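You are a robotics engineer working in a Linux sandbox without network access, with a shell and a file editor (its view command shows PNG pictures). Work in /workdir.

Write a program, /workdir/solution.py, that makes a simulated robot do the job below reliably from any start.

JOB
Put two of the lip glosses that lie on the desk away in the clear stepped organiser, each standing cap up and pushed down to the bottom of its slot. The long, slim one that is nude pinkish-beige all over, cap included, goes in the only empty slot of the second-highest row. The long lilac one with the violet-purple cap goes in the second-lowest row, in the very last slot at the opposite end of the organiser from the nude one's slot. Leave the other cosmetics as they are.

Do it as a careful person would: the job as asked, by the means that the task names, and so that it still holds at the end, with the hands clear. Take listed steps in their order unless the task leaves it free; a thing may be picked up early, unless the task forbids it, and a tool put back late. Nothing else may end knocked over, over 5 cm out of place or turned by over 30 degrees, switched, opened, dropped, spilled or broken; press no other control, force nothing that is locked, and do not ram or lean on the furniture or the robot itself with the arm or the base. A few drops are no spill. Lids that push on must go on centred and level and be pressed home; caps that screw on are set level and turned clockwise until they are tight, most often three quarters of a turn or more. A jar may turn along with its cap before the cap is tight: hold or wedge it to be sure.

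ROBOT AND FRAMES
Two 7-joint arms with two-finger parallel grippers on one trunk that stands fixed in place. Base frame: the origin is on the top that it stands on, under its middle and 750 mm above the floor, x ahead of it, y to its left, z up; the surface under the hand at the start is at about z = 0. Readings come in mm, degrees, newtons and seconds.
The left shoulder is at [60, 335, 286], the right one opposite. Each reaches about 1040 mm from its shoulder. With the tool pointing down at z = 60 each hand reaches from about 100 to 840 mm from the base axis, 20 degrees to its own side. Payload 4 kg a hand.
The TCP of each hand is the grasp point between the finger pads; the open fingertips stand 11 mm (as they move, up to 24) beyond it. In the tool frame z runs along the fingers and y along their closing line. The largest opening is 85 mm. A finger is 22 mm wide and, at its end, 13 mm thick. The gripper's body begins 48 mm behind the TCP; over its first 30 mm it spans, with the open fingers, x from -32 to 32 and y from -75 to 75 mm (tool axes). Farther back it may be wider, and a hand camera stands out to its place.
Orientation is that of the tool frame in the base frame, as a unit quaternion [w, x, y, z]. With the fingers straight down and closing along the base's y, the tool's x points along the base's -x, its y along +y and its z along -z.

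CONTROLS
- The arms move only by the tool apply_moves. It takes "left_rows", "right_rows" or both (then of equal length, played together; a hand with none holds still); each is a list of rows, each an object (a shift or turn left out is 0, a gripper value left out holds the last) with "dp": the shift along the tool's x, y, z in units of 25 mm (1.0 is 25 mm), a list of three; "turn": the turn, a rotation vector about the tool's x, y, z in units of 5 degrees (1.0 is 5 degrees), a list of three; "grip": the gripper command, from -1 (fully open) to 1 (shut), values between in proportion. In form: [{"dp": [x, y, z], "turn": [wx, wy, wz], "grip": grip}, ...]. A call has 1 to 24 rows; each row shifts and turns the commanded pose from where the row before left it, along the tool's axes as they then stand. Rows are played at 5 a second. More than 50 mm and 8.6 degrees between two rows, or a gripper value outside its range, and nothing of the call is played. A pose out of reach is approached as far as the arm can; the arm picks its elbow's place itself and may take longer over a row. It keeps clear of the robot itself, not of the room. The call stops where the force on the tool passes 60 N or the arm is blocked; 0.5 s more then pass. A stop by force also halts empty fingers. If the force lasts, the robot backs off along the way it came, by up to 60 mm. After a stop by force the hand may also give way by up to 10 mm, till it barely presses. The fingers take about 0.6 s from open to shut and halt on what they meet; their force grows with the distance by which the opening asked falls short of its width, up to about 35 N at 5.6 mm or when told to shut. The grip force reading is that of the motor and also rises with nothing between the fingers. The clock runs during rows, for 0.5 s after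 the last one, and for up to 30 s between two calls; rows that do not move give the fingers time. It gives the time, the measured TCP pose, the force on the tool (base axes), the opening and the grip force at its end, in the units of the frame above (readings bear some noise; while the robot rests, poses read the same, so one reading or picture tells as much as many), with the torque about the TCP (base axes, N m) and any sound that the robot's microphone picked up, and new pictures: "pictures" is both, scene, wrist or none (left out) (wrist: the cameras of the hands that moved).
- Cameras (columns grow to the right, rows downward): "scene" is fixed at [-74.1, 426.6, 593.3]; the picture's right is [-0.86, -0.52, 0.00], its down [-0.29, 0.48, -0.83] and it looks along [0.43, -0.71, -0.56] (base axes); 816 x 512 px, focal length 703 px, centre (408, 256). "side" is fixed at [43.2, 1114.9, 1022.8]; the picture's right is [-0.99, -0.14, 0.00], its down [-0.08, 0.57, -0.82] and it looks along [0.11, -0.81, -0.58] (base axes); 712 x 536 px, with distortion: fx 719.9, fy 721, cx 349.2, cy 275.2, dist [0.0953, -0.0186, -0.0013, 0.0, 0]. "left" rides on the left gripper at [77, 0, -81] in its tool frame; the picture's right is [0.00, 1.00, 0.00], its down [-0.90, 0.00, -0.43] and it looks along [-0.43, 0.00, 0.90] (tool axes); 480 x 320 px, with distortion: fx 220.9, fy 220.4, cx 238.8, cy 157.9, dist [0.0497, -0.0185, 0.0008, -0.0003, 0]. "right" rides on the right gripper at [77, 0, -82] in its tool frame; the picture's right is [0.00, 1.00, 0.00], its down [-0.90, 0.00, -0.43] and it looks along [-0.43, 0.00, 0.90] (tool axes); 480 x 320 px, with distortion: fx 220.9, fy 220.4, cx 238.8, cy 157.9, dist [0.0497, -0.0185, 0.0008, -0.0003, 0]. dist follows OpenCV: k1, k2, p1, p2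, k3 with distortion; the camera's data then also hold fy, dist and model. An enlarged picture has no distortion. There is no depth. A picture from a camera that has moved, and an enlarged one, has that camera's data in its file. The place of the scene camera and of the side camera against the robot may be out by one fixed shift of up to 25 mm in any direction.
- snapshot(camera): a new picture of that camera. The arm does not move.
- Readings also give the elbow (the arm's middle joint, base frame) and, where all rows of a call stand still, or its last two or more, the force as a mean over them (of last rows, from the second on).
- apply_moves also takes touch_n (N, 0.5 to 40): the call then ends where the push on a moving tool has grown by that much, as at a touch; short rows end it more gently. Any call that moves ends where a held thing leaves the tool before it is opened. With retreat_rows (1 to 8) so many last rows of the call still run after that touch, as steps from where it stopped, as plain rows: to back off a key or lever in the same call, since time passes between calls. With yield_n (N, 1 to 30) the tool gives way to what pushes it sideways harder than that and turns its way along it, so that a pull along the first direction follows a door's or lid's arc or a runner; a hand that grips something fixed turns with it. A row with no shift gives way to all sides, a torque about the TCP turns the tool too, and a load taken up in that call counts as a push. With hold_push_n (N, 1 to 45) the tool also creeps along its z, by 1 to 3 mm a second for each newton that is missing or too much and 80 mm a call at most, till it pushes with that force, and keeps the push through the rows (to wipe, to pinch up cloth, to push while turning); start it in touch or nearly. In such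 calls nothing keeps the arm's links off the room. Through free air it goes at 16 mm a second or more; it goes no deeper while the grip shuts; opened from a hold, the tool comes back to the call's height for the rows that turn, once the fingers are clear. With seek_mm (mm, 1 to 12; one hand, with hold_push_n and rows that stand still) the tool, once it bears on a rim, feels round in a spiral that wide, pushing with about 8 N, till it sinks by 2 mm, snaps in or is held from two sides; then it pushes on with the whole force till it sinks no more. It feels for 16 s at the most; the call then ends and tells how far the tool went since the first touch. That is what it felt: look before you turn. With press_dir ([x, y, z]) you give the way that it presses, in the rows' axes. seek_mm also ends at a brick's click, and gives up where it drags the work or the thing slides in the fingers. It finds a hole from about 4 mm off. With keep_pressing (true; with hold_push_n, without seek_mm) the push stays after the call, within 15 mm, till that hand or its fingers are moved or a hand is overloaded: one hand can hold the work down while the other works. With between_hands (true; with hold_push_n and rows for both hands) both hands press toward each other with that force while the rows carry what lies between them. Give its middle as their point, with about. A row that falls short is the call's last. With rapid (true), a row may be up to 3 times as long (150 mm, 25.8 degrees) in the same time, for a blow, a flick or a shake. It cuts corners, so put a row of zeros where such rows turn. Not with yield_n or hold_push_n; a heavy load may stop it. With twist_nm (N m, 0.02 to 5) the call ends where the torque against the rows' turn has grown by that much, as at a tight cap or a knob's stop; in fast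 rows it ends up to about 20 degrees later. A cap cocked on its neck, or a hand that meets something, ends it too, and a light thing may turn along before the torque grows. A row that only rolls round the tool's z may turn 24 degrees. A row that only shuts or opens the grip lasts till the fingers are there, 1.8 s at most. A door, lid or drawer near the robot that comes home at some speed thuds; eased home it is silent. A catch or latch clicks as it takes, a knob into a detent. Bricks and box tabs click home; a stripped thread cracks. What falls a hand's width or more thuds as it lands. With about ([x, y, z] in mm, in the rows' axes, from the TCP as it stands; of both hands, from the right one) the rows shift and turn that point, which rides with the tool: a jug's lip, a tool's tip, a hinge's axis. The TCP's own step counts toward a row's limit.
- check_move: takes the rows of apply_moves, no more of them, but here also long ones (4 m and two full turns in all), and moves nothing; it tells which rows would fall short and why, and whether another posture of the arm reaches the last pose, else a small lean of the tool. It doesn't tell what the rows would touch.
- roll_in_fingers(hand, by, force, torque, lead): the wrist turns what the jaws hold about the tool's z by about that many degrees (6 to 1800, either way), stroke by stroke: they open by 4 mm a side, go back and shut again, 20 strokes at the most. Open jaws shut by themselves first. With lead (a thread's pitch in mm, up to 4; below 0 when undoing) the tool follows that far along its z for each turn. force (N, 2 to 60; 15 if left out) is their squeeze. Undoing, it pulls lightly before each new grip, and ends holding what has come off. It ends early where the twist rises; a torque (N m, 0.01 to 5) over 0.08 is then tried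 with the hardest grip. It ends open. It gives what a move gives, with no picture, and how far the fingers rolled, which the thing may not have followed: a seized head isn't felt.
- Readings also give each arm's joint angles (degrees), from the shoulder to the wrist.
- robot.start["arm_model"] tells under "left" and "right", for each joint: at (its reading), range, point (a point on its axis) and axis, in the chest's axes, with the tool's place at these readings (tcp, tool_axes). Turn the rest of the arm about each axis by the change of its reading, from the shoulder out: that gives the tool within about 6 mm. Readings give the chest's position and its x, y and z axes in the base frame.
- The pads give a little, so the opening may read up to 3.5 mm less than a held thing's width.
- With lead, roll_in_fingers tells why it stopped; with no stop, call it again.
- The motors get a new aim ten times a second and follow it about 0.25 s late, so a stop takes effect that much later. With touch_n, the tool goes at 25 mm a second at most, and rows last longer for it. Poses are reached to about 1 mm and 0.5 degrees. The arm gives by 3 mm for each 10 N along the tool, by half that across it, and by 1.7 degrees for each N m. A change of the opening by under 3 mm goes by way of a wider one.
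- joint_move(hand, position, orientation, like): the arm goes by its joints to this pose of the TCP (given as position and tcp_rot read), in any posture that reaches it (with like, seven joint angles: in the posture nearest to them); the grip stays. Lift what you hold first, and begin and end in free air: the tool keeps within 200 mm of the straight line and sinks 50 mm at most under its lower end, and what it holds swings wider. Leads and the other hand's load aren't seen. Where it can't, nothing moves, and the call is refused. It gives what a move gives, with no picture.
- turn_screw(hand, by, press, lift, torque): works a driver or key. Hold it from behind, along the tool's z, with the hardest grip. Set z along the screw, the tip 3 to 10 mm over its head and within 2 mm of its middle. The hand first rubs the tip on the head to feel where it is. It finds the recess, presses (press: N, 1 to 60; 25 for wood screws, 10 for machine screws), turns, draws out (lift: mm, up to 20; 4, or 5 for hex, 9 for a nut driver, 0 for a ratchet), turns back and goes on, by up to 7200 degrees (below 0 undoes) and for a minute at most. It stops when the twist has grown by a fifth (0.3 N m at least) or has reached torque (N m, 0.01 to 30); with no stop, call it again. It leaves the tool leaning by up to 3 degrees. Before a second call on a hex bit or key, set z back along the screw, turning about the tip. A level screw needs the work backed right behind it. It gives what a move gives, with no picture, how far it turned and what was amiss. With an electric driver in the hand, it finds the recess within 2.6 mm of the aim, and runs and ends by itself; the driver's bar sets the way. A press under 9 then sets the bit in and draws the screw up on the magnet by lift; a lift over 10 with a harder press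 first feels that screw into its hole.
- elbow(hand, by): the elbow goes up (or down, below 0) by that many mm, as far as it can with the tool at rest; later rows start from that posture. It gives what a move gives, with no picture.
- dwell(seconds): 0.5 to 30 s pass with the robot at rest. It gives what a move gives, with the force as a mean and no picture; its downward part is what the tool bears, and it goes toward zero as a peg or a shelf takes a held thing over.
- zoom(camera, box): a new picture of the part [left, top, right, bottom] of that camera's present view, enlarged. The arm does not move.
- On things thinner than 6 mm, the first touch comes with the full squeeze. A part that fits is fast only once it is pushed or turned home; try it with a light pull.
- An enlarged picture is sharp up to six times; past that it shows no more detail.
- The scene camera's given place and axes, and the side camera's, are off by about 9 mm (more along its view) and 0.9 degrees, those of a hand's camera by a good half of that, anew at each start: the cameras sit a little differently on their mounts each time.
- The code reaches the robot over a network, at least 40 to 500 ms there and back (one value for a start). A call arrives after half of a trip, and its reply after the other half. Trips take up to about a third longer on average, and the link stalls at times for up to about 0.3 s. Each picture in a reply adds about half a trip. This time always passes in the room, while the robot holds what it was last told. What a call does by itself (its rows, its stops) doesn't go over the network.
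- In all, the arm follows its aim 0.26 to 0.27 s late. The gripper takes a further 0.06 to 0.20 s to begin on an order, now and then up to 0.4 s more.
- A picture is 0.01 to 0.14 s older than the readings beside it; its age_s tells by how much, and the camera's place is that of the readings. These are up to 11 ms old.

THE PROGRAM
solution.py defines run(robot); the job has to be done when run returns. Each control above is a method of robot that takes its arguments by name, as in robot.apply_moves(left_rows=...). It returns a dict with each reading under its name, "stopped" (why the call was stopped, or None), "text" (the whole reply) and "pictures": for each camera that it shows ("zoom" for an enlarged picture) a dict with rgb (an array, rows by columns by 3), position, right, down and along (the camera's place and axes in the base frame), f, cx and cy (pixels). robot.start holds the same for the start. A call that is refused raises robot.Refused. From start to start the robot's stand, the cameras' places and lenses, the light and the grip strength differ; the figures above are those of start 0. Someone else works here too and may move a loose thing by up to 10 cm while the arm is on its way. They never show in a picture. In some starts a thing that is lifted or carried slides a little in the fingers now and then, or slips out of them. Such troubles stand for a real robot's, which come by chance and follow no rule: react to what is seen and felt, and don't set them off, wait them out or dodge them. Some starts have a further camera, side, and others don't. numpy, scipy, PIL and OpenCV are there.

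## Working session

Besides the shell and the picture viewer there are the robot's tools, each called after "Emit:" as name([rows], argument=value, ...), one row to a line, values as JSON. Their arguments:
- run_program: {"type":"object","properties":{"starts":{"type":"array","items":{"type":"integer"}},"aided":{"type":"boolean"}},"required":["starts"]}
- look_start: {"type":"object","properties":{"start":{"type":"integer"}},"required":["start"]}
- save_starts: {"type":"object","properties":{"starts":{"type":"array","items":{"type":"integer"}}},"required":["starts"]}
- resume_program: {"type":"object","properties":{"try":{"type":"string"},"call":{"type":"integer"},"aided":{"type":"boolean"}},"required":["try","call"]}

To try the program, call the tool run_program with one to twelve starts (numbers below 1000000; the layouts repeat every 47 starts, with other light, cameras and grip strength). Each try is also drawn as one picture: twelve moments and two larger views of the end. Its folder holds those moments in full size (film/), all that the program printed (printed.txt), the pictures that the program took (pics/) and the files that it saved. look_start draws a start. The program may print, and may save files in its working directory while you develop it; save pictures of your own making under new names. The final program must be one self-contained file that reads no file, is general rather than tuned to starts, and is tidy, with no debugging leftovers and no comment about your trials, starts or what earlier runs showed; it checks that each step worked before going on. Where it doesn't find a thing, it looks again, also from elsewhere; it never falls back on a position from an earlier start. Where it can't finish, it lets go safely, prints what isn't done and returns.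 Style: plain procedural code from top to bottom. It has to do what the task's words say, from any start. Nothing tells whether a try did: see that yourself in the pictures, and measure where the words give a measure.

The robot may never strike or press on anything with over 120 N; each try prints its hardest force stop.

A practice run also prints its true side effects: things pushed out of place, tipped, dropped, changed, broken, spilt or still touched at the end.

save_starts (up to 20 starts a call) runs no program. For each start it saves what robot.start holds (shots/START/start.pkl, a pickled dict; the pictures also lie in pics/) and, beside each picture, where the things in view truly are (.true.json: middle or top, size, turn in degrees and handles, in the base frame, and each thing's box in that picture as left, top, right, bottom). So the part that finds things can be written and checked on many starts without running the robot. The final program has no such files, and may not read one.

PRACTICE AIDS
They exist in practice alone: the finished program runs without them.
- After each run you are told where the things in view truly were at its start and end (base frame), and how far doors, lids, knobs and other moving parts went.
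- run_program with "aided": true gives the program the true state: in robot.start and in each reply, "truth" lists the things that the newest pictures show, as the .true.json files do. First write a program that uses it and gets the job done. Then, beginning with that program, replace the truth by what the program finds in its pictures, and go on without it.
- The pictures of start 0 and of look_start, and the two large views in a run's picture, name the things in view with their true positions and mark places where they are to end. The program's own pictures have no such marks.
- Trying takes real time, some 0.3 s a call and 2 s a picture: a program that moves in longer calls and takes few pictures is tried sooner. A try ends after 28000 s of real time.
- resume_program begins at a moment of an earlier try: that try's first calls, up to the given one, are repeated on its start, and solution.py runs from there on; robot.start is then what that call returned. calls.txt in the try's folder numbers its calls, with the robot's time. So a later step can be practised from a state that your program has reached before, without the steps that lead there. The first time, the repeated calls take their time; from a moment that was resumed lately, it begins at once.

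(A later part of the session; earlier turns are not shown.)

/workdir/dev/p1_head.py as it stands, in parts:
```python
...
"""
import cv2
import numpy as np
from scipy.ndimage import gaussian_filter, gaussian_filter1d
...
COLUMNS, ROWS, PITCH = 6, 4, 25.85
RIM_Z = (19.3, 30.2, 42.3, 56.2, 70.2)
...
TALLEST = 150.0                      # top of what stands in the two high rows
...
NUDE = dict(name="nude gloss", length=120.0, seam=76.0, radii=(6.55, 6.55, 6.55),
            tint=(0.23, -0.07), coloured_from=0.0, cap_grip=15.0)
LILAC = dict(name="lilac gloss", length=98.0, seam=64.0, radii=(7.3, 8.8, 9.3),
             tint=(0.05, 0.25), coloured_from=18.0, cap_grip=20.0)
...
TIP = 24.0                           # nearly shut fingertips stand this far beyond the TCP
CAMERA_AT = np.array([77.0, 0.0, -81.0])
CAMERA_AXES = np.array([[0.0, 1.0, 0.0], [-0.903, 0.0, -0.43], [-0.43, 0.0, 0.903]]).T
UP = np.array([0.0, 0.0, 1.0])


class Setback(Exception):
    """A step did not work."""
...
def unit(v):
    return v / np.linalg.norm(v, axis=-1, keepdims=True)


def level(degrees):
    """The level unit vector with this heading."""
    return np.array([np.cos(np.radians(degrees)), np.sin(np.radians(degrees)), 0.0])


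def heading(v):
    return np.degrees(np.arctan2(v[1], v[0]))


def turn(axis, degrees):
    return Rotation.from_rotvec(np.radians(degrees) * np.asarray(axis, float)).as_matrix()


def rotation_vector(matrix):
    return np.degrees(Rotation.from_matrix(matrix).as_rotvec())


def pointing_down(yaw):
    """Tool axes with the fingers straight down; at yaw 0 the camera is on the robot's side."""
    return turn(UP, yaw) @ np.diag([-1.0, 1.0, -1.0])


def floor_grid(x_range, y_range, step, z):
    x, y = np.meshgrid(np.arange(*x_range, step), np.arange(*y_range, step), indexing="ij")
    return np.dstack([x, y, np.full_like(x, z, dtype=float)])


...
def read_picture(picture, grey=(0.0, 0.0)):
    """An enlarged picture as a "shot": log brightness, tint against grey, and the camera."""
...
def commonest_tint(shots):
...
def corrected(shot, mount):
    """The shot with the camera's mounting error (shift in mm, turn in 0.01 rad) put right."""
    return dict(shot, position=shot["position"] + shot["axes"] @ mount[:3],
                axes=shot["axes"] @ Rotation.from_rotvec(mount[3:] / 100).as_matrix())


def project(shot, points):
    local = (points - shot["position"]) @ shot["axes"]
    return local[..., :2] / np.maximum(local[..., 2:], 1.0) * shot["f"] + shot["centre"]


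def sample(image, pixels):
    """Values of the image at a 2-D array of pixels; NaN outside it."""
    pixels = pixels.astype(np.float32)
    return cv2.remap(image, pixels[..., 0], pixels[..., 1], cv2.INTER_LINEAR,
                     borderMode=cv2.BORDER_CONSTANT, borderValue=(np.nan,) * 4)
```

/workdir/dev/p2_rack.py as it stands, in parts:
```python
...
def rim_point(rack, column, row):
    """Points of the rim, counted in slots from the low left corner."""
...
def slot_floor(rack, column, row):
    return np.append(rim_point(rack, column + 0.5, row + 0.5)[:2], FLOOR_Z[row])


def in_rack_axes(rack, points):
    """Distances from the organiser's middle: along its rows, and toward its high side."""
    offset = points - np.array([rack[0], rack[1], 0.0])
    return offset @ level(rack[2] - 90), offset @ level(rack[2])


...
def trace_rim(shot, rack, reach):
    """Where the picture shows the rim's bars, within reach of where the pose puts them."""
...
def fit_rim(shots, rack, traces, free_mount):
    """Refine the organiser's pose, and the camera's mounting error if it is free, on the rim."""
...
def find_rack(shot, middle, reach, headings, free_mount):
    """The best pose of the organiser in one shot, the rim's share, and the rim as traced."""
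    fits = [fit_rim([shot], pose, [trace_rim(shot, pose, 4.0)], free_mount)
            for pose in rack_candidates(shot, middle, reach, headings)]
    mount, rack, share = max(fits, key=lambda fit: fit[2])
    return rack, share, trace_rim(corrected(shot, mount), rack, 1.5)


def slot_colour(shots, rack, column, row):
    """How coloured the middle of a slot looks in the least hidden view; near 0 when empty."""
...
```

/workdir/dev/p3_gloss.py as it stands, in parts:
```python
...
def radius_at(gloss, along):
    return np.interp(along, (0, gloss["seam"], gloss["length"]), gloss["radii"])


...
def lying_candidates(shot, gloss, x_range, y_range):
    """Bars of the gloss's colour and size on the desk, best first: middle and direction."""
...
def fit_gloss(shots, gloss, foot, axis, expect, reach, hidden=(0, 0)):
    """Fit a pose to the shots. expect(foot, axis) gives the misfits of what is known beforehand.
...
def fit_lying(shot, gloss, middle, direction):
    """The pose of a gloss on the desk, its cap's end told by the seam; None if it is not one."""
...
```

View /workdir/pics/m.png

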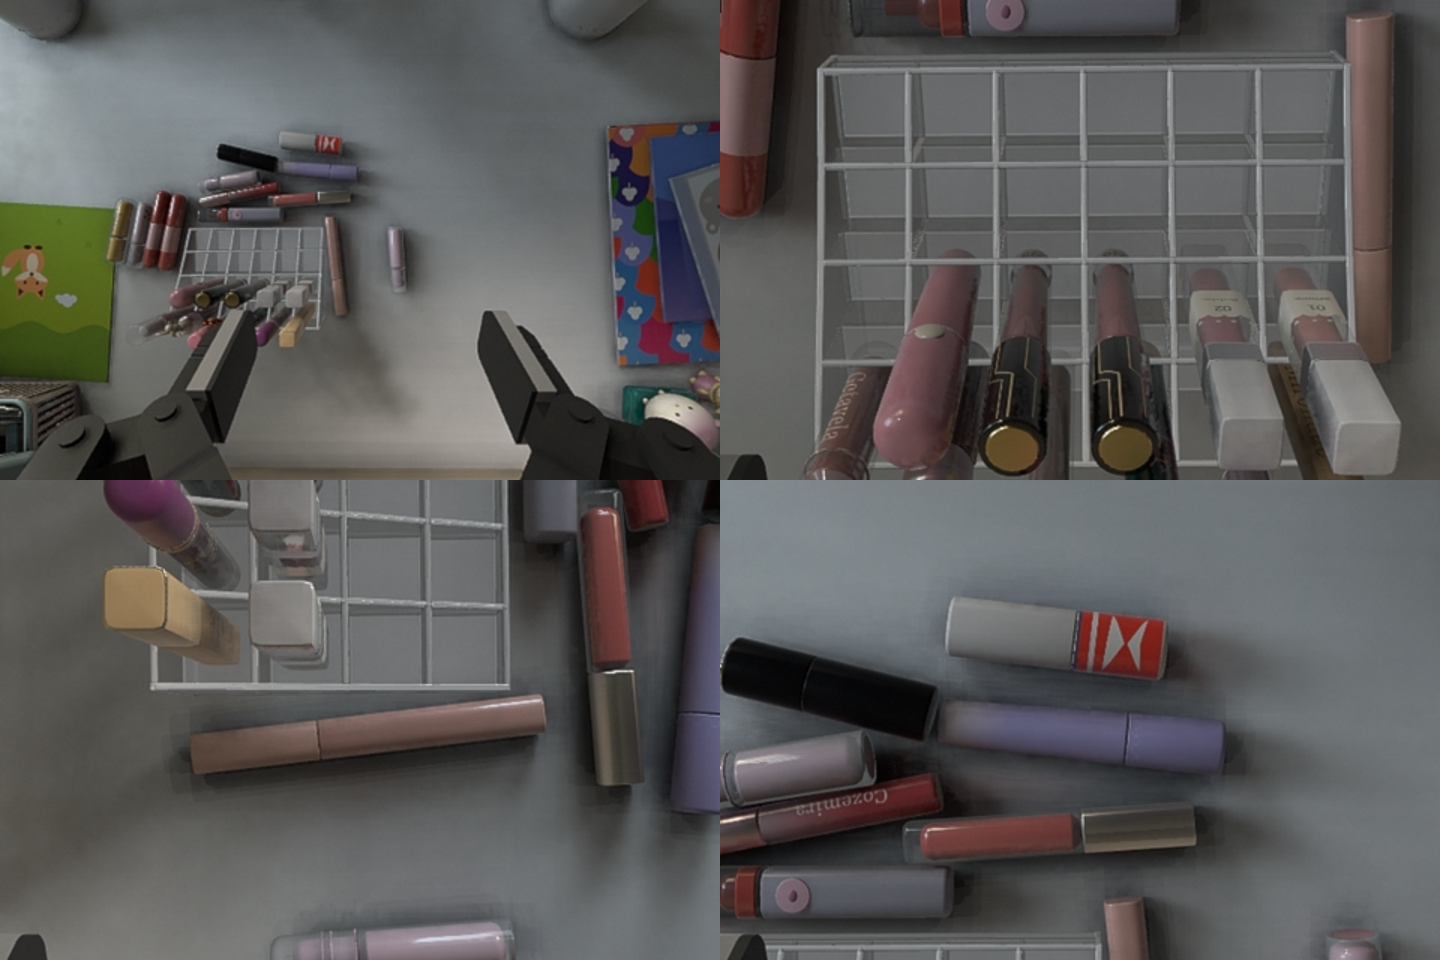

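```bash
cd /workdir; python3 - <<'E'
import pickle
o=pickle.load(open('runs/006_start6/out.pkl','rb'))
print([k for k in o['survey'].keys()]); print(o['survey']['text'][:300])
E
cat > dev/p4_arms.py <<'E'


# ---------------------------------------------------------------- the arms
# "bot" holds the robot, its latest readings, the cameras' calibration and the organiser's pose.
# A hand's pose is the TCP's position and the matrix whose columns are the tool's axes.

def pose_of(bot, hand):
    w, x, y, z = bot.now[hand + "_tcp_rot"]
    return np.array(bot.now[hand + "_position"], float), Rotation.from_quat([x, y, z, w]).as_matrix()


def lean_and_yaw(hand, axes):
    """Tool axes as a lean from straight down (a rotation vector) and a yaw that suits the wrist."""
    lean = rotation_vector(turn_onto(-UP, axes[:, 2]))
    yaw = heading(-(turn(lean, -1) @ axes)[:, 0])
    return np.append(lean, wrapped(yaw - EASY_YAW * SIDE[hand]) + EASY_YAW * SIDE[hand])


def in_reach(hand, position, axes):
    span = np.linalg.norm(position - WRIST * axes[:, 2] - SHOULDER * (1, SIDE[hand], 1))
    return 262 < span < 690 and abs(lean_and_yaw(hand, axes)[3] - EASY_YAW * SIDE[hand]) < 140


def way_between(hand, start, end, step, about):
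    """Poses from start to end; the point "about" of the tool frame goes straight."""
    angles = [lean_and_yaw(hand, axes) for _, axes in (start, end)]
    points = [position + axes @ about for position, axes in (start, end)]
    change = angles[1] - angles[0]
    degrees = np.linalg.norm(change[:3]) + abs(change[3])
    length = np.linalg.norm(points[1] - points[0]) + np.radians(degrees) * np.linalg.norm(about)
    poses = []
    for share in np.linspace(0, 1, 2 + int(max(length / step, degrees / 7))):
        angle = angles[0] + share * change
        axes = turn(angle[:3], 1) @ pointing_down(angle[3])
        poses.append((points[0] + share * (points[1] - points[0]) - axes @ about, axes))
    return poses


def play(bot, hand, rows, touch=None):
    """Play rows; True if a touch ended them. Any other stop is a setback."""
    for first in range(0, len(rows), 24):
        options = {"touch_n": touch} if touch else {}
        bot.now = bot.robot.apply_moves(**{hand + "_rows": rows[first:first + 24]}, **options)
        if bot.holding[hand] and bot.now[hand + "_gripper_width"] < 6:
            bot.holding[hand] = False
            raise Setback("it slipped out of the fingers")
        if touch and "as much as was asked" in (bot.now["stopped"] or ""):
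            return True
        if bot.now["stopped"]:
            raise Setback(bot.now["stopped"])
    return False


def move(bot, hand, position, axes, step=40.0, touch=None, about=(0.0, 0.0, 0.0)):
    """Move straight, by step mm a row, and come to rest; True if a touch ended the move."""
    poses = way_between(hand, pose_of(bot, hand), (position, axes), step, np.array(about))
    rows = [dict(dp=(a.T @ (q - p) / 25).tolist(), turn=(rotation_vector(a.T @ b) / 5).tolist())
            for (p, a), (q, b) in zip(poses, poses[1:])]
    if play(bot, hand, rows + [dict(dp=[0, 0, 0])], touch):
        return True
    if np.linalg.norm(pose_of(bot, hand)[0] - position) > 15:
        raise Setback(f"the {hand} hand fell short of its aim")
    return False


def settle(bot, hand, position, axes):
    """Take out what a move has left of its way."""
    for _ in range(3):
        reached, reached_axes = pose_of(bot, hand)
        if np.linalg.norm(reached - position) > 0.8 or np.linalg.norm(rotation_vector(reached_axes.T @ axes)) > 0.4:
            move(bot, hand, position, axes)


def rise(bot, hand, height):
    position, axes = pose_of(bot, hand)
    if position[2] < height - 10:
        move(bot, hand, np.append(position[:2], height), axes)


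def travel(bot, hand, position, axes):
    """Take an empty hand over everything to a pose at that height or above it."""
    rise(bot, hand, CLEAR_Z)
    move(bot, hand, np.append(position[:2], max(position[2], CLEAR_Z)), axes)


def park(bot, hand):
    position = PARKING * (1, SIDE[hand], 1)
    if np.linalg.norm(pose_of(bot, hand)[0] - position) > 20:
        travel(bot, hand, position, pointing_down(0))


def open_to(bot, hand, width):
    bot.holding[hand] = False
    if abs(bot.now[hand + "_gripper_width"] - width) > 1:
        play(bot, hand, [dict(grip=1 - width / 42.5)])


def shut_on(bot, hand, radius):
    """Shut the fingers, and check that a thing of this radius is between them."""
    play(bot, hand, [dict(grip=1.0), dict(grip=1.0)])
    width = bot.now[hand + "_gripper_width"]
    if not -3.5 < width - 2 * radius < 2.5:
        open_to(bot, hand, min(max(width, 2 * radius) + 6, 85))
        raise Setback(f"the fingers shut to {width:.1f} mm")
    bot.holding[hand] = True


def to_tool(pose, foot, axis):
    return (foot - pose[0]) @ pose[1], axis @ pose[1]


def from_tool(pose, foot, axis):
    return pose[0] + pose[1] @ foot, pose[1] @ axis


# ---------------------------------------------------------------- looking

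def camera_pose(at, target, yaw):
    """The hand's pose that puts its camera at a place, looking at the target."""
    along = unit(target - at)
    down = unit(level(yaw) - (level(yaw) @ along) * along)
    axes = np.stack([np.cross(down, along), down, along], axis=1) @ CAMERA_AXES.T
    return at - axes @ CAMERA_AT, axes


def enlarge(bot, hand, points=None, margin=15.0):
    """A picture from the hand's camera: its whole view, or the part round the points."""
    middle, half = np.array([240.0, 160.0]), np.array([240.0, 160.0])
    if points is not None:
        position, axes = pose_of(bot, hand)
        camera = dict(position=position + axes @ CAMERA_AT, axes=axes @ CAMERA_AXES, f=224.0, centre=middle)
        around = margin * np.concatenate([np.eye(3), -np.eye(3)])
        pixels = project(corrected(camera, bot.mount[hand]), (points[:, None] + around).reshape(-1, 3))
        low, high = pixels.min(axis=0), pixels.max(axis=0)
        half = half * np.clip(((high - low) / 2 / half).max(), 0.25, 1.0)
        middle = np.clip((low + high) / 2, half, 2 * middle - half)
    box = np.round(np.concatenate([middle - half, middle + half])).astype(int).tolist()
    return bot.robot.zoom(camera=hand, box=box)["pictures"]["zoom"]


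def shoot(bot, hand, points=None, margin=15.0):
    return corrected(read_picture(enlarge(bot, hand, points, margin), bot.grey[hand]), bot.mount[hand])


def rack_corners(rack):
    return rim_point(rack, [0, 0, COLUMNS, COLUMNS], [0, ROWS, 0, ROWS])


def ends_of(gloss, foot, axis):
    return np.array([foot, foot + gloss["length"] * axis])


def surveys(bot):
    """Wide views of the desk from the left hand, one place after another."""
    park(bot, "right")
    open_to(bot, "left", 85)
    for x, y in SURVEY_PLACES:
        travel(bot, "left", *camera_pose(np.array([x, y, 400.0]), np.array([x, y, 0.0]), 0))
        yield shoot(bot, "left")


def search_rack(bot):
    for shot in surveys(bot):
        rack, share, _ = find_rack(shot, shot["position"], (150, 220), np.arange(-180, 180, 3), True)
        if share > 0.35:
            yield rack


def calibrate(bot, hand, rack):
    """Fit the camera's mounting error and the organiser's pose to four views of the rim."""
    park(bot, OTHER[hand])
    middle, side = np.append(rack[:2], 40.0), SIDE[hand]
    pictures = []
    for offset, aside, yaw in (((-110, 0, 260), 0, 0), ((-60, -90, 270), 0, 80),
                               ((-50, 110, 270), 0, -15), ((-50, 120, 290), 1, 0)):
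        at = middle + turn(UP, rack[2]) @ (np.array(offset) * (1, side, 1))
        travel(bot, hand, *camera_pose(at, at - UP if aside else middle, yaw * side))
        pictures.append(enlarge(bot, hand, rack_corners(rack), 30.0))
    grey = commonest_tint([read_picture(picture) for picture in pictures])
    shots = [read_picture(picture, grey) for picture in pictures]
    traces = [find_rack(shot, rack, (45, 45), rack[2] + np.arange(-6, 7, 2), True)[2] for shot in shots]
    mount, rack, share = fit_rim(shots, rack, traces, True)
    if share < 0.7:
        return None
    bot.mount[hand], bot.grey[hand], bot.rack = mount, grey, rack
    return [corrected(shot, mount) for shot in shots]


def find_slots(bot):
    """Calibrate both cameras; return the nude's and the lilac's slot as (column, row)."""
    for rack in search_rack(bot):
        shots = calibrate(bot, "left", rack)
        if shots and calibrate(bot, "right", bot.rack):
            colours = [slot_colour(shots, bot.rack, column, 2) for column in range(COLUMNS)]
            column = int(np.argmin(colours))
            if colours[column] < 0.6 * sorted(colours)[1]:
                return (column, 2), (0 if column >= COLUMNS / 2 else COLUMNS - 1, 1)
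    raise Setback("the organiser and its empty slot were not found")


def follow_rack(bot, shot):
    """Bring the organiser's pose up to date from a shot; False if the shot doesn't show it."""
    _, rack, share = fit_rim([shot], bot.rack, [trace_rim(shot, bot.rack, 4.0)], False)
    if share < 0.8:
        other, other_share, _ = find_rack(shot, bot.rack, (110, 110), bot.rack[2] + np.arange(-42, 43, 3), False)
        rack, share = (other, other_share) if other_share > share else (rack, share)
    if share > 0.5:
        bot.rack = rack
    return share > 0.5


def view_rack(bot, hand):
    """Look where the organiser is now, also from farther off if it has been moved."""
    park(bot, OTHER[hand])
    for height, margin in ((260, 20.0), (330, 120.0)):
        middle = np.append(bot.rack[:2], 40.0)
        travel(bot, hand, *camera_pose(middle - 80 * level(bot.rack[2]) + height * UP, middle, 0))
        if follow_rack(bot, shoot(bot, hand, rack_corners(bot.rack), margin)):
            return
    raise Setback("the organiser is not to be seen")


def view_lying(bot, gloss, middle, direction):
    """A close view from above of a place: the shot and the gloss's pose, or None."""
    travel(bot, "left", *camera_pose(np.append(middle[:2], 330.0), middle, (heading(direction) + 110) % 180 - 20))
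    shot = shoot(bot, "left", middle + np.array([[-45.0], [45.0]]) * direction, 55.0)
    for candidate in lying_candidates(shot, gloss, middle[0] + np.array([-90, 90]), middle[1] + np.array([-90, 90])):
        pose = fit_lying(shot, gloss, *candidate)
        if pose:
            return shot, *pose
    return None


def locate(bot, gloss):
    """Search the desk: the wide shot, the close shot, and the gloss's foot and axis."""
    for wide in surveys(bot):
        x, y = wide["position"][:2]
        for candidate in lying_candidates(wide, gloss, (x - 240, x + 240), (y - 380, y + 380)):
            found = view_lying(bot, gloss, *candidate)
            if found:
                return wide, *found
    raise Setback("it was not found")


def measure_held(bot, gloss, hand, held, hidden):
    """The pose of the gloss in a hand's tool frame, from both hand cameras; held is the guess."""
    pose = pose_of(bot, hand)
    foot, axis = from_tool(pose, *held)
    shots = [shoot(bot, camera, ends_of(gloss, foot, axis), 20.0) for camera in (hand, OTHER[hand])]

    def between_pads(foot, axis):
        return (ends_of(gloss, foot, axis) - pose[0]) @ pose[1][:, 1]

    foot, axis, share, seam = fit_gloss(shots, gloss, foot, axis, between_pads, 12.0, hidden)
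    if share < 0.45 or seam < 0.05:
        raise Setback("it is not to be seen in the fingers")
    return to_tool(pose, foot, axis)
E
cat > dev/p5_plan.py <<'E'


# ---------------------------------------------------------------- choosing grips and places

def clutter(shot, grid, step):
    """0 to 1 over a level grid: how much the picture looks like a thing rather than bare desk."""
    pixels = project(shot, grid)
    light, tint = sample(shot["light"], pixels), sample(shot["tint"], pixels)
    sharp, soft = (np.hypot(*(gaussian_filter(light, sigma, order=order) for order in ((1, 0), (0, 1))))
                   for sigma in (1.0, 3.75))
    edges = np.clip(((sharp - soft) - 0.015) / 0.03, 0, 1)
    colours = np.clip((np.linalg.norm(tint, axis=2) - 0.13) / 0.1, 0, 1)
    return np.nan_to_num(np.maximum(edges, colours), nan=1.0)


def off_gloss(gloss, foot, axis, points):
    """How far the points are from the gloss's surface."""
    along = np.clip((points - foot) @ axis, 0, gloss["length"])
    return np.linalg.norm(points - foot - along[..., None] * axis, axis=-1) - radius_at(gloss, along)


def room_by_rack(rack, points):
    """Level distance from points to what reaches their height of the organiser and its contents."""
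    along, back = in_rack_axes(rack, points)
    front = np.interp(points[..., 2], RIM_Z[:3], (-2 * PITCH, -PITCH, 0))
    gaps = np.array([np.abs(along) - 3 * PITCH, np.maximum(front - back, back - 2 * PITCH)]) - 1
    room = np.hypot(*np.maximum(gaps, 0)) + np.minimum(gaps.max(axis=0), 0)
    return np.where(points[..., 2] > TALLEST + 10, np.inf, room)


def finger_prints(opening):
    """Points all over both fingertips, in the tool frame."""
    tip = floor_grid((-11, 11.1), (opening / 2, opening / 2 + 13.1), 1.0, TIP).reshape(-1, 3)
    return np.concatenate([tip, tip * (1, -1, 1)])


def hand_outline():
    """Points under the linkage, the body and the camera, with a margin, in the tool frame."""
    return np.concatenate([floor_grid(x, y, 10.0, z).reshape(-1, 3) for x, y, z in (
        ((-20, 21), (-60, 61), -10.0), ((-40, 41), (-80, 81), -45.0), ((40, 111), (-40, 41), -55.0))])


def grip_pose(gloss, foot, axis, station, yaw):
    """The hand's pose to grip a lying gloss from above, so far from its foot."""
    point = foot + station * axis
    return np.append(point[:2], TIP + max(point[2] - radius_at(gloss, station), 0) + 1.5), pointing_down(yaw)


def choose_grip(bot, gloss, shot, foot, axis):
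    """The hand, station and yaw that grip most of the gloss with the fingers on bare desk."""
    step, length = 0.5, gloss["length"]
    corner = (foot + length / 2 * axis)[:2] - 100
    grid = floor_grid((corner[0], corner[0] + 200), (corner[1], corner[1] + 200), step, gloss["radii"][1])
    things = gaussian_filter(clutter(shot, grid, step) * (off_gloss(gloss, foot, axis, grid) > 2.5), 1.5 / step)
    outline, choices = hand_outline(), []
    for station, twist, flip in product(np.arange(-4, length + 4.1, 1.0), (-5, -2.5, 0, 2.5, 5), (0, 180)):
        yaw = heading(axis) + twist + flip
        position, axes = grip_pose(gloss, foot, axis, station, yaw)
        hands = [hand for hand in SIDE if in_reach(hand, position, axes)]
        if not hands or room_by_rack(bot.rack, position + outline @ axes.T).min() < 0:
            continue
        tips = position + finger_prints(2 * radius_at(gloss, station) + 6) @ axes.T
        room = room_by_rack(bot.rack, tips).min()
        i, j = np.round((tips[:, :2] - corner) / step).astype(int).T
        gripped = min(station + 11, length - station + 11, 22)
        cost = (40 * things[i, j].mean() + 0.2 * max(5 - room, 0) ** 2 + 12 / (gripped - 4)
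                + 0.004 * abs(station - length / 2) + 0.04 * abs(twist) + 2 * (hands[0] == "right")
                + 0.3 * ((axes[:, 0] @ axis) * (length / 2 - station) > 0)
                + sum(np.exp(-np.sum((position - place)[:2] ** 2) / 8) for place in bot.blocked))
        if room > 0.5:
            choices.append((cost, hands[0], station, yaw))
    if not choices:
        raise Setback("the fingers have no room round it")
    return min(choices)[1:]


def choose_spot(bot, hand, gloss, wide, foot, axis):
    """The barest stretch of desk near the organiser where a hand can lay the gloss for the left."""
    step = 2.0
    grid = floor_grid((200, 620), (-450, 600), step, 0.0)
    things = clutter(wide, grid, step) * (off_gloss(gloss, foot, axis, grid) > 15)
    room = room_by_rack(bot.rack, grid)
    cost = gaussian_filter(np.maximum(things, room < 0), 45 / step) + 0.00015 * room
    for index in np.argsort(cost[::5, ::5], axis=None):
        spot = grid[::5, ::5].reshape(-1, 3)[index]
        ends = [spot + 65 * level(angle) + TIP * UP for angle in range(0, 360, 45)]
        if (spot[0] < 430 and room[::5, ::5].flat[index] > 150
                and all(in_reach(user, end, pointing_down(0)) for user in (hand, "left") for end in ends)):
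            return spot
    raise Setback("there is no open desk to lay it on")
E
cat > dev/p6_job.py <<'E'


# ---------------------------------------------------------------- the steps

def pick_up(bot, hand, gloss, foot, axis, station, yaw):
    """Grip a lying gloss and lift it over the other lying things; returns its pose in the hand."""
    position, axes = grip_pose(gloss, foot, axis, station, yaw)
    radius = radius_at(gloss, station)
    park(bot, OTHER[hand])
    travel(bot, hand, position, axes)
    open_to(bot, hand, 2 * radius + 6)
    move(bot, hand, position + 45 * UP, axes, 25.0)
    settle(bot, hand, position + 45 * UP, axes)

    shot = shoot(bot, hand, ends_of(gloss, foot, axis))
    known = ends_of(gloss, foot, axis)
    seen = fit_gloss([shot], gloss, foot, axis, lambda *pose: 5 * (ends_of(gloss, *pose) - known)[:, 2], 7.0)
    if seen[2] < 0.4 or np.linalg.norm(ends_of(gloss, *seen[:2]) - known, axis=1).max() > 5:
        raise Setback("it no longer lies where it was seen")

    for height in (24, 12, 0):
        if move(bot, hand, position + height * UP, axes, 3.0, touch=2.5) and pose_of(bot, hand)[0][2] > position[2] + 2:
            bot.blocked.append(position)
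            raise Setback("a finger came down on something")
    shut_on(bot, hand, radius)
    pose = pose_of(bot, hand)
    move(bot, hand, pose[0] + LIFT * UP, axes, 10.0)
    forward = np.sign(axis @ axes[:, 0])
    held_axis = unit(np.array([forward * np.hypot(*axis[:2]), 0.0, -axis[2]]))
    return to_tool(pose, foot + station * axis, axis)[0] * (1, 0, 1) - station * held_axis, held_axis


def carry(bot, hand, gloss, held, position, axes):
    """Carry a gloss straight to a pose, or over the top if the organiser is in the way."""
    line = held[0] + np.linspace(0, gloss["length"], 13)[:, None] * held[1]
    points = np.concatenate([line, hand_outline()])
    start = pose_of(bot, hand)
    rooms = [room_by_rack(bot.rack, p + points @ a.T).min() for p, a in way_between(hand, start, (position, axes), 10.0, line[6])]
    if min(rooms) < min(rooms[0] - 1, rooms[-1] - 1, 20):
        for p, a in (start, (position, axes)):
            lowest = (p + points @ a.T)[:, 2].min()
            move(bot, hand, p + max(TALLEST + 25 - lowest, 0) * UP, a, 25.0, about=line[6])
    move(bot, hand, position, axes, 25.0, about=line[6])


def lay_down(bot, hand, gloss, held, spot):
    """Lay the held gloss on the spot with its cap away from the robot; returns its middle."""
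    middle = held[0] + gloss["length"] / 2 * held[1]
    position, axes = pose_of(bot, hand)
    laid = pointing_down(180 if held[1][0] > 0 else 0)
    for turned in (axes, laid):
        carry(bot, hand, gloss, held, np.append((spot - turned @ middle)[:2], position[2]), turned)
    move(bot, hand, np.append((spot - laid @ middle)[:2], TIP + 2), laid, 4.0, touch=5)
    open_to(bot, hand, 2 * gloss["radii"][2] + 12)


def hand_over(bot, gloss, held, station, spot):
    """The left hand offers the cap and the right takes it end on; returns the pose in the right."""
    axes = turn(level(0), -45) @ pointing_down(90)
    middle = held[0] + gloss["length"] / 2 * held[1]
    carry(bot, "left", gloss, held, spot + 110 * UP - axes @ middle, axes)
    taken = np.array([0.0, 0.0, TIP - gloss["cap_grip"] + gloss["length"]]), -UP
    opening = 2 * gloss["radii"][2] + 16

    def taking_pose(back):
        foot, axis = from_tool(pose_of(bot, "left"), *held)
        axes = turn(level(0), 45) @ pointing_down(0)
        axes = turn_onto(axes[:, 2], -axis) @ axes
        return foot - axes @ taken[0] + back * axis, axes

    travel(bot, "right", *taking_pose(140))
    open_to(bot, "right", opening)
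    move(bot, "right", *taking_pose(60), 25.0)
    held = measure_held(bot, gloss, "left", held, (0, station + 14))
    move(bot, "right", *taking_pose(30), 15.0)
    settle(bot, "right", *taking_pose(30))
    if move(bot, "right", *taking_pose(0), 4.0, touch=2.5):
        raise Setback("the right hand met it before its fingers were round the cap")
    settle(bot, "right", *taking_pose(0))
    shut_on(bot, "right", gloss["radii"][2])
    open_to(bot, "left", opening)
    position, axes = pose_of(bot, "left")
    move(bot, "left", position - 110 * axes[:, 2], axes, 20.0)
    return taken


def upright_pose(bot, held, foot):
    """The right hand's pose that holds the gloss upright with its foot at a point."""
    axes = pointing_down(bot.rack[2])
    axes = turn_onto(axes @ held[1], UP) @ axes
    return foot - axes @ held[0], axes


def watch_from_left(bot, point):
    travel(bot, "left", *camera_pose(point + (0, 215, 170), point, 90))
    open_to(bot, "left", 85)


def stand_in_slot(bot, gloss, held, slot):
    """Carry the gloss along the low rows to its slot, push it to the bottom and let go."""
    column, row = slot
    height = RIM_Z[row + 1] + 10
    side = in_rack_axes(bot.rack, pose_of(bot, "right")[0])[0]
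    for place in (-1.5 if side < 0 else COLUMNS + 1.5, column + 0.5):
        carry(bot, "right", gloss, held, *upright_pose(bot, held, np.append(rim_point(bot.rack, place, 1.0)[:2], height)))
        if not follow_rack(bot, shoot(bot, "right", rack_corners(bot.rack), 20.0)):
            raise Setback("the organiser is not to be seen")
    watch_from_left(bot, ends_of(gloss, *from_tool(pose_of(bot, "right"), *held)).mean(axis=0))
    held = measure_held(bot, gloss, "right", held, (gloss["length"] - gloss["cap_grip"] - 8, gloss["length"]))

    floor = slot_floor(bot.rack, column, row)
    above = upright_pose(bot, held, np.append(floor[:2], height))
    if move(bot, "right", *above, 5.0, touch=2.5):
        raise Setback("it met something above its slot")
    settle(bot, "right", *above)
    for depth, step in ((RIM_Z[row] - floor[2] - 8, 3.0), (6, 3.0), (-6, 1.0)):
        touched = move(bot, "right", *upright_pose(bot, held, floor + depth * UP), step, touch=2.5)
        if touched:
            break
    short = from_tool(pose_of(bot, "right"), *held)[0][2] - floor[2]
    if not touched or short > 5:
        move(bot, "right", *above, 10.0)
        raise Setback("the bottom of its slot was not felt")
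    open_to(bot, "right", 2 * gloss["radii"][2] + 7)
    position, axes = pose_of(bot, "right")
    move(bot, "right", position - 40 * axes[:, 2], axes, 8.0)


def stands_in_slot(bot, gloss, slot):
    """Whether both cameras show the gloss upright on the bottom of its slot."""
    floor = slot_floor(bot.rack, *slot)
    middle = floor + 70 * UP
    watch_from_left(bot, middle + 50 * UP)
    travel(bot, "right", *camera_pose(middle - 170 * level(bot.rack[2]) + 190 * UP, middle, bot.rack[2]))
    open_to(bot, "right", 85)
    shots = [shoot(bot, hand, ends_of(gloss, floor, UP), 25.0) for hand in ("right", "left")]
    foot, axis, share, seam = fit_gloss(shots, gloss, floor, UP, lambda foot, axis: (foot - floor) / 10, 12.0)
    return share > 0.4 and seam > 0.05 and np.abs(foot - floor).max() < 8 and foot[2] < floor[2] + 4 and axis[2] > 0.97


def put_away(bot, gloss, slot):
    view_rack(bot, "left")
    wide, close, foot, axis = locate(bot, gloss)
    hand, station, yaw = choose_grip(bot, gloss, close, foot, axis)
    spot = choose_spot(bot, hand, gloss, wide, foot, axis)
    held = pick_up(bot, hand, gloss, foot, axis, station, yaw)
    lay_down(bot, hand, gloss, held, spot)
    park(bot, "right")
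    found = view_lying(bot, gloss, spot, level(0))
    if not found or found[2][0] < 0.7:
        raise Setback("it does not lie where it was laid")
    station = gloss["length"] - 65
    held = pick_up(bot, "left", gloss, *found[1:], station, heading(found[2]) + 180)
    held = hand_over(bot, gloss, held, station, spot)
    stand_in_slot(bot, gloss, held, slot)
    if not stands_in_slot(bot, gloss, slot):
        raise Setback("it is not seen standing in its slot")


def run(robot):
    bot = SimpleNamespace(robot=robot, now=robot.start, rack=None, blocked=[],
                          holding=dict(left=False, right=False),
                          mount=dict(left=np.zeros(6), right=np.zeros(6)), grey=dict(left=(0, 0), right=(0, 0)))
    slots = find_slots(bot)
    for gloss, slot in zip((NUDE, LILAC), slots):
        for _ in range(3):
            try:
                put_away(bot, gloss, slot)
                break
            except Setback as setback:
                print(f"{gloss['name']}: {setback}")
                if any(bot.holding.values()) or "standing" in str(setback):
                    return
    for hand in SIDE:
        park(bot, hand)
E
python3 - <<'E'
s=open('/workdir/dev/p1_head.py').read()
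s=s.replace('''import cv2
''','''from itertools import product
from types import SimpleNamespace

import cv2
''')
s=s.replace('''UP = np.array([0.0, 0.0, 1.0])
''','''WRIST = 309.5                        # from the wrist to the TCP

# The arms; the right one mirrors the left.
SIDE, OTHER = dict(left=1, right=-1), dict(left="right", right="left")
SHOULDER = np.array([60.0, 335.0, 286.0])
EASY_YAW = 120.0                     # the middle of the yaws that the last joint allows
PARKING = np.array([390.0, 400.0, 300.0])
CLEAR_Z = 210.0                      # with the TCP this high a hand passes over everything
LIFT = 35.0                          # a gloss lifted this far passes over the lying ones
SURVEY_PLACES = ((350, 60), (340, -140), (380, 260), (270, 0))
UP = np.array([0.0, 0.0, 1.0])
''')
s=s.replace('''def turn(axis, degrees):''','''def wrapped(degrees):
    return (degrees + 180) % 360 - 180


def turn(axis, degrees):''')
s=s.replace('''def rotation_vector(matrix):''','''def turn_onto(a, b):
    """The least turn that takes the unit vector a onto b."""
    return Rotation.from_quat(np.append(np.cross(a, b), 1 + a @ b)).as_matrix()


def rotation_vector(matrix):''')
open('/workdir/dev/p1_head.py','w').write(s)
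E
cat > dev/debug.py <<'E'


# ======== development wrapper (not part of the final program)
import pickle as _pk, time as _tm, traceback as _tb
np.set_printoptions(precision=1, suppress=True, linewidth=200)
_LOG = open('log.txt', 'w'); _S = dict(depth=0, truth=None, t=0, n=0, now=None); _SHOTS = []
def _say(*a): print(f"{_S['n']:3d} {_S['t']:6.1f}", ' ' * _S['depth'], *a, file=_LOG, flush=True)
def _truth():
    t = _S['truth']
    if t is None: return ''
    t = t if isinstance(t, list) else t['things']
    return ' | '.join(f"{x['name'][:9]} {x.get('centre', x.get('top'))} y{x['yaw']} t{x.get('tilt', '')}" for x in t
                      if x['name'] in ('slim nude lip gloss', 'lilac lip gloss', 'second row first slot'))
class _Robot:
    def __init__(s, r): s.r = r; s.start = r.start; s.Refused = r.Refused
    def __getattr__(s, name):
        def f(**k):
            out = getattr(s.r, name)(**k); _S['n'] += 1
            _S['t'] = out.get('time', _S['t']); _S['truth'] = out.get('truth', _S['truth'])
            if name == 'zoom': _SHOTS.append((_S['n'], k, out['pictures']['zoom'], _S['now'], _S['truth']))
            if name == 'apply_moves':
                h = 'left' if 'left_rows' in k else 'right'; _S['now'] = {a: b for a, b in out.items() if a != 'pictures'}
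                extra = [l for l in out['text'].split('\n') if not l.startswith(('time', 'left_', 'right_', 'chest', 'truth', 'left joints', 'right joints'))]
                _say('.', h[0], len(k[h + '_rows']), np.array(out[h + '_position']), 'w', out[h + '_gripper_width'], 'F', np.array(out[h + '_ft_force']),
                     'q', np.array(out[h + '_joint angles']).round().astype(int), '#', _truth(), '##', ' '.join(extra)[:260])
            return out
        return f
def _short(v):
    if isinstance(v, dict): return v.get('name', 'shot')
    if isinstance(v, (tuple, list)): return '(' + ', '.join(_short(x) for x in v[:8]) + ')'
    if isinstance(v, np.ndarray): return (np.array2string(v, precision=3 if np.abs(v).max() <= 1 else 1) if 0 < v.size <= 6 else 'arr')
    if isinstance(v, (float, np.floating)): return f'{v:.2f}'
    return '' if isinstance(v, SimpleNamespace) or callable(v) else str(v)
def _wrap(name):
    g = globals()[name]
    def f(*a, **k):
        t = _tm.process_time(); _S['depth'] += 1
        try: out = g(*a, **k)
        except Setback as e:
            _S['depth'] -= 1; _say('!', name, 'SETBACK', e); raise
        _S['depth'] -= 1
        _say('>', name, '=', _short(out), f'[{_tm.process_time() - t:.1f}s]', *(['rack', _short(a[0].rack), 'mount', _short(a[0].mount['left']), _short(a[0].mount['right']), a[0].grey] if name == 'calibrate' else []),
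             *(['rack', _short(a[0].rack)] if name == 'follow_rack' else []))
        return out
    globals()[name] = f
for _n in WRAP: 
    if _n in globals(): _wrap(_n)
_run = run
def run(robot):
    _S['truth'] = robot.start.get('truth')
    try: _run(_Robot(robot))
    except Exception: _say(_tb.format_exc()); print(_tb.format_exc()[-600:])
    _pk.dump(_SHOTS, open('shots.pkl', 'wb'))
E
cat > dev/build.sh <<'E'
#!/bin/bash
# usage: build.sh [debug]
cd /workdir
cat dev/p1_head.py <(echo) dev/p2_rack.py <(echo) dev/p3_gloss.py dev/p4_arms.py dev/p5_plan.py dev/p6_job.py | cat -s | python3 -c "
import sys,re
s=sys.stdin.read()
s=re.sub(r'\n+(\n(?:def |class |# -----))',r'\n\n\1',s)
s=re.sub(r'(# -----[^\n]*\n(?:#[^\n]*\n)*)\n\n',r'\1\n',s)
print(s.rstrip())" > dev/all.py
cp dev/all.py solution.py
if [ -n "$1" ]; then
echo "WRAP='calibrate find_slots follow_rack view_lying locate measure_held choose_grip choose_spot pick_up lay_down hand_over stand_in_slot stands_in_slot fit_gloss put_away $2'.split()" >> solution.py
cat dev/debug.py >> solution.py; fi
python3 -m py_compile solution.py && wc -l dev/all.py
E
chmod +x dev/build.sh; dev/build.sh debug
cat > dev/t_plan.py <<'E'
import pickle,time,sys
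exec(open('dev/all.py').read())
np.set_printoptions(precision=2,suppress=True,linewidth=170)
from PIL import Image, ImageDraw
CAL=pickle.load(open('dev/cal6.pkl','rb'))
W=Image.new('RGB',(1500,840))
for n,(s,dy) in enumerate([(1,100),(6,0),(8,50),(10,100),(24,0),(26,50)]):
    o=pickle.load(open(f'runs/006_start{s}/out.pkl','rb'))
    m,r=CAL[s,'L']
    bot=SimpleNamespace(rack=r,blocked=[])
    grey=commonest_tint([read_picture(o[k]['pictures']['zoom']) for k in ('L0','L1','L2','survey2')])
    S={k:corrected(read_picture(o[k]['pictures']['zoom'],grey),m) for k in ('survey','nude','lilac')}
    for q,(k,g) in enumerate((('nude',NUDE),('lilac',LILAC))):
        c2=lying_candidates(S[k],g,(150,500),(-100,250))
        f=fit_lying(S[k],g,*c2[0]); t=time.time()
        ch=choose_grip(bot,g,S[k],*f); t1=time.time()-t
        sp=choose_spot(bot,ch[0],g,S['survey'],*f)
        print(s,k,ch[0],ch[1],round(wrapped(ch[2]-heading(f[1])),1),sp-[0,dy,0],round(t1,1),round(time.time()-t-t1,1))
        mid=f[0]+f[1]*g['length']/2
        G=floor_grid((mid[0]-(80,50)[q],mid[0]+(45,75)[q]),(mid[1]-(50,45)[q],mid[1]+(45,80)[q]),.5,8)
        c=clutter(S[k],G,.5); l=np.nan_to_num(np.exp(sample(S[k]['light'],project(S[k],G)))*1.3)
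        im=np.dstack([l+c*150,l,l]).clip(0,255)
        p,a=grip_pose(g,*f,ch[1],ch[2]); T=p+finger_prints(2*radius_at(g,ch[1])+6)@a.T
        ij=np.round((T[:,:2]-G[0,0,:2])/.5).astype(int); ok=(ij>=0).all(1)&(ij<im.shape[:2]).all(1); im[ij[ok,0],ij[ok,1]]=(0,255,0)
        W.paste(Image.fromarray(im.astype(np.uint8)),(n*250,q*250))
    G=floor_grid((200,620),(-450,600),2.,0); c=clutter(S['survey'],G,2.); i,j=((sp[:2]-(200,-450))/2).astype(int); c[i-3:i+3,j-3:j+3]=.6
    W.paste(Image.fromarray((c*255).astype(np.uint8)).resize((420,168)),(n%3*500,500+n//3*170))
W.save('pics/m.png')
E
python3 dev/t_plan.py
```

```text
['stopped', 'text', '1.02 times; it has an f, cx and cy of its own', 'truth', 'pictures']
1.02 times; it has an f, cx and cy of its own
921 dev/all.py
1 nude left -1.0 -5.0 [ 200. -260.    0.] 0.9 0.1
1 lilac left 29.0 0.0 [ 200. -260.    0.] 0.6 0.1
6 nude left -1.0 -5.0 [360. 220.   0.] 0.6 0.1
6 lilac left 97.0 2.5 [360. 220.   0.] 0.5 0.1
8 nude left -1.0 -5.0 [ 200. -250.    0.] 0.6 0.1
8 lilac left 97.0 0.0 [ 200. -250.    0.] 0.5 0.1
10 nude left -1.0 -5.0 [ 200. -260.    0.] 0.4 0.1
10 lilac left 94.0 175.0 [ 200. -260.    0.] 0.6 0.1
24 nude left -1.0 -5.0 [350. 200.   0.] 0.6 0.1
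24 lilac left 93.0 175.0 [350. 200.   0.] 0.5 0.1
26 nude left -1.0 -5.0 [ 200. -250.    0.] 0.6 0.1
26 lilac left 96.0 0.0 [ 200. -250.    0.] 0.6 0.1
```

View /workdir/pics/m.png

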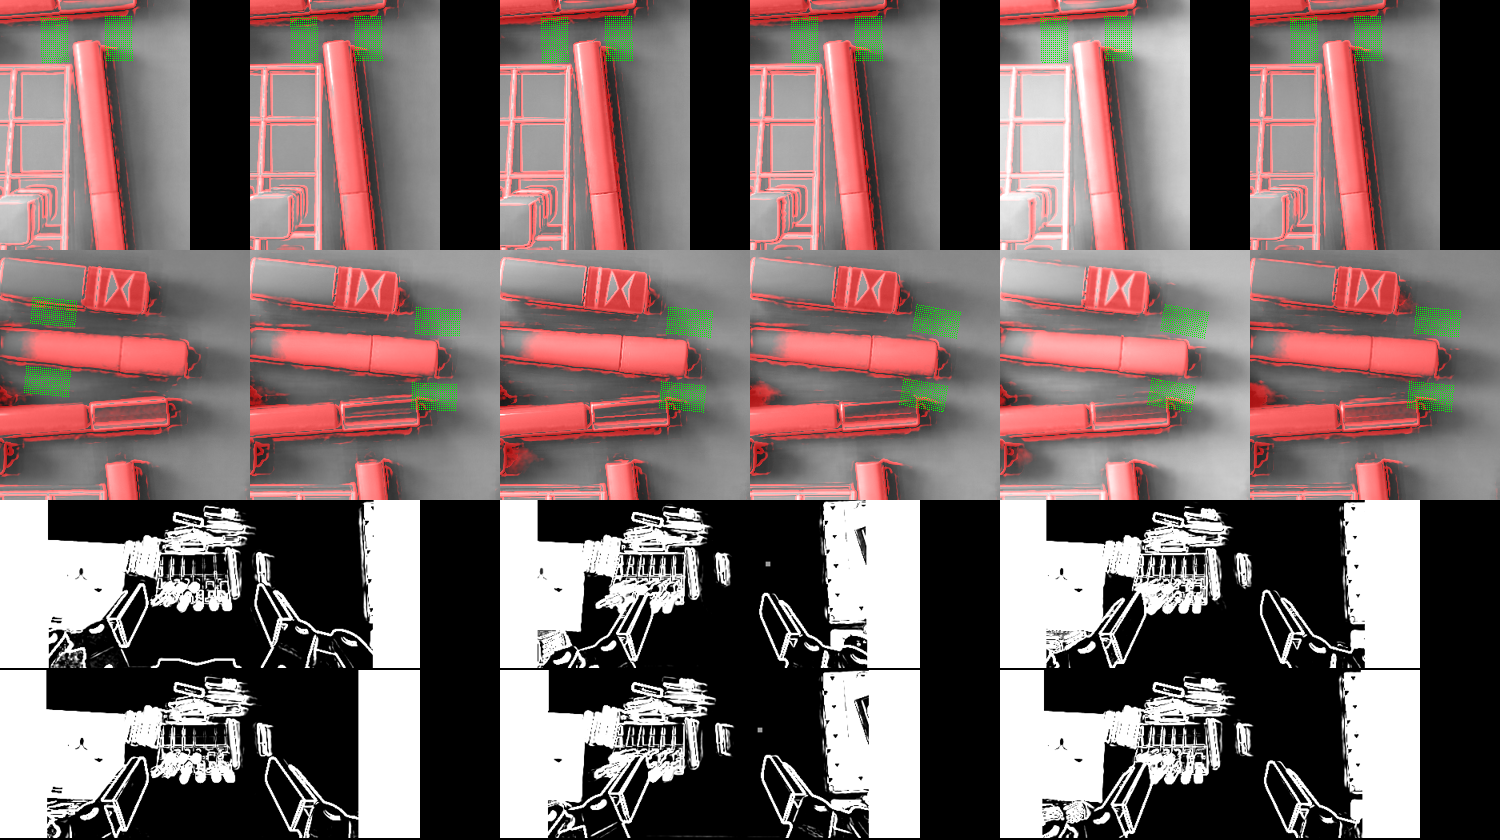

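```bash
cd /workdir; python3 - <<'E'
s=open('dev/p5_plan.py').read()
s=s.replace("cost = (40 * things[i, j].mean() + 0.2","cost = (20 * things[i, j].mean() + 10 * np.sort(things[i, j])[-50:].mean() + 0.2")
s=s.replace("(off_gloss(gloss, foot, axis, grid) > 2.5), 1.5 / step)","np.clip(off_gloss(gloss, foot, axis, grid) / 6 - 0.5, 0, 1), 1.5 / step)")
s=s.replace("if (spot[0] < 430 and","if (330 <= spot[0] <= 430 and")
s=s.replace("def clutter(shot, grid, step):","def clutter(shot, grid):").replace("clutter(shot, grid, step)","clutter(shot, grid)").replace("clutter(wide, grid, step)","clutter(wide, grid)")
open('dev/p5_plan.py','w').write(s)
s=open('dev/p4_arms.py').read()
s=s.replace('''    for x, y in SURVEY_PLACES:
        travel(bot, "left", *camera_pose(np.array([x, y, 400.0]), np.array([x, y, 0.0]), 0))
''','''    beside = 60.0 if bot.rack is None else bot.rack[1] + 130
    for x, y in ((310, beside), (310, beside - 200), (330, beside + 170), (250, beside - 60)):
        travel(bot, "left", *camera_pose(np.array([x, y, 400.0]), np.array([x + 80.0, y, 0.0]), 0))
''')
s=s.replace('''find_rack(shot, shot["position"], (150, 220)''','''find_rack(shot, shot["position"] + (70, 0, 0), (150, 220)''')
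s=s.replace("(x - 240, x + 240)","(x - 200, x + 280)")
open('dev/p4_arms.py','w').write(s)
s=open('dev/p1_head.py').read()
s=s.replace("SURVEY_PLACES = ((350, 60), (340, -140), (380, 260), (270, 0))\n","")
open('dev/p1_head.py','w').write(s)
E
sed -i 's/clutter(S\[k\],G,.5)/clutter(S[k],G)/; s/clutter(S\[.survey.\],G,2.)/clutter(S["survey"],G)/' dev/t_plan.py; dev/build.sh debug; python3 dev/t_plan.py
```

```text
921 dev/all.py
1 nude left 0.0 -5.0 [390. 240.   0.] 0.6 0.1
1 lilac left 23.0 0.0 [390. 240.   0.] 0.6 0.1
6 nude left -1.0 -5.0 [360. 220.   0.] 0.8 0.1
6 lilac left 101.0 5.0 [360. 220.   0.] 0.6 0.1
8 nude left 0.0 -5.0 [380. 240.   0.] 0.4 0.1
8 lilac left 96.0 0.0 [380. 240.   0.] 0.5 0.1
10 nude left 0.0 -5.0 [390. 240.   0.] 0.4 0.1
10 lilac left 92.0 175.0 [390. 240.   0.] 0.5 0.1
24 nude left 0.0 -5.0 [350. 200.   0.] 0.4 0.1
24 lilac left 89.0 175.0 [350. 200.   0.] 0.5 0.1
26 nude left 0.0 -5.0 [380. 240.   0.] 0.4 0.1
26 lilac left 32.0 0.0 [380. 240.   0.] 0.5 0.1
```

```bash
cd /workdir; python3 - <<'E'
s=open('dev/p5_plan.py').read()
old=s[s.index("    things = gaussian_filter(clutter(shot, grid) * np.clip"):s.index("    outline, choices")]
s=s.replace(old,"    things = gaussian_filter(neighbours(shot, grid, gloss, foot, axis), 1.2 / step)\n")
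s=s.replace('''def room_by_rack(''','''def neighbours(shot, grid, gloss, foot, axis):
    """1 where another thing lies on a 0.5 mm grid: outlines filled in, stray shadow edges left out."""
    outlines = clutter(shot, grid) * np.clip(off_gloss(gloss, foot, axis, grid) / 8 - 0.25, 0, 1) > 0.6
    things = outlines.astype(np.float32)
    for operation, size in ((cv2.MORPH_CLOSE, 37), (cv2.MORPH_OPEN, 13)):
        things = cv2.morphologyEx(things, operation, cv2.getStructuringElement(cv2.MORPH_ELLIPSE, (size, size)))
    return things


def room_by_rack(''')
s=s.replace("20 * things[i, j].mean() + 10 * np.sort(things[i, j])[-50:].mean()","20 * things[i, j].mean() + 4 * things[i, j].max()")
open('dev/p5_plan.py','w').write(s)
E
sed -i 's/c=clutter(S\[k\],G);/c=neighbours(S[k],G,g,*f);/' dev/t_plan.py; sed -i 's/W.save/W.crop((0,0,1500,500)).save/' dev/t_plan.py; dev/build.sh debug; python3 dev/t_plan.py
```

```text
930 dev/all.py
1 nude left 0.0 -5.0 [390. 240.   0.] 0.5 0.1
1 lilac left 25.0 0.0 [390. 240.   0.] 0.5 0.1
6 nude left 0.0 -5.0 [360. 220.   0.] 0.4 0.1
6 lilac left 23.0 0.0 [360. 220.   0.] 0.6 0.1
8 nude left 0.0 -5.0 [380. 240.   0.] 0.4 0.1
8 lilac left 25.0 0.0 [380. 240.   0.] 0.5 0.1
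10 nude left 0.0 -5.0 [390. 240.   0.] 0.4 0.1
10 lilac left 29.0 5.0 [390. 240.   0.] 0.5 0.1
24 nude left 0.0 -5.0 [350. 200.   0.] 0.4 0.1
24 lilac left 25.0 0.0 [350. 200.   0.] 0.5 0.1
26 nude left 0.0 -5.0 [380. 240.   0.] 0.4 0.1
26 lilac left 29.0 5.0 [380. 240.   0.] 0.5 0.1
```

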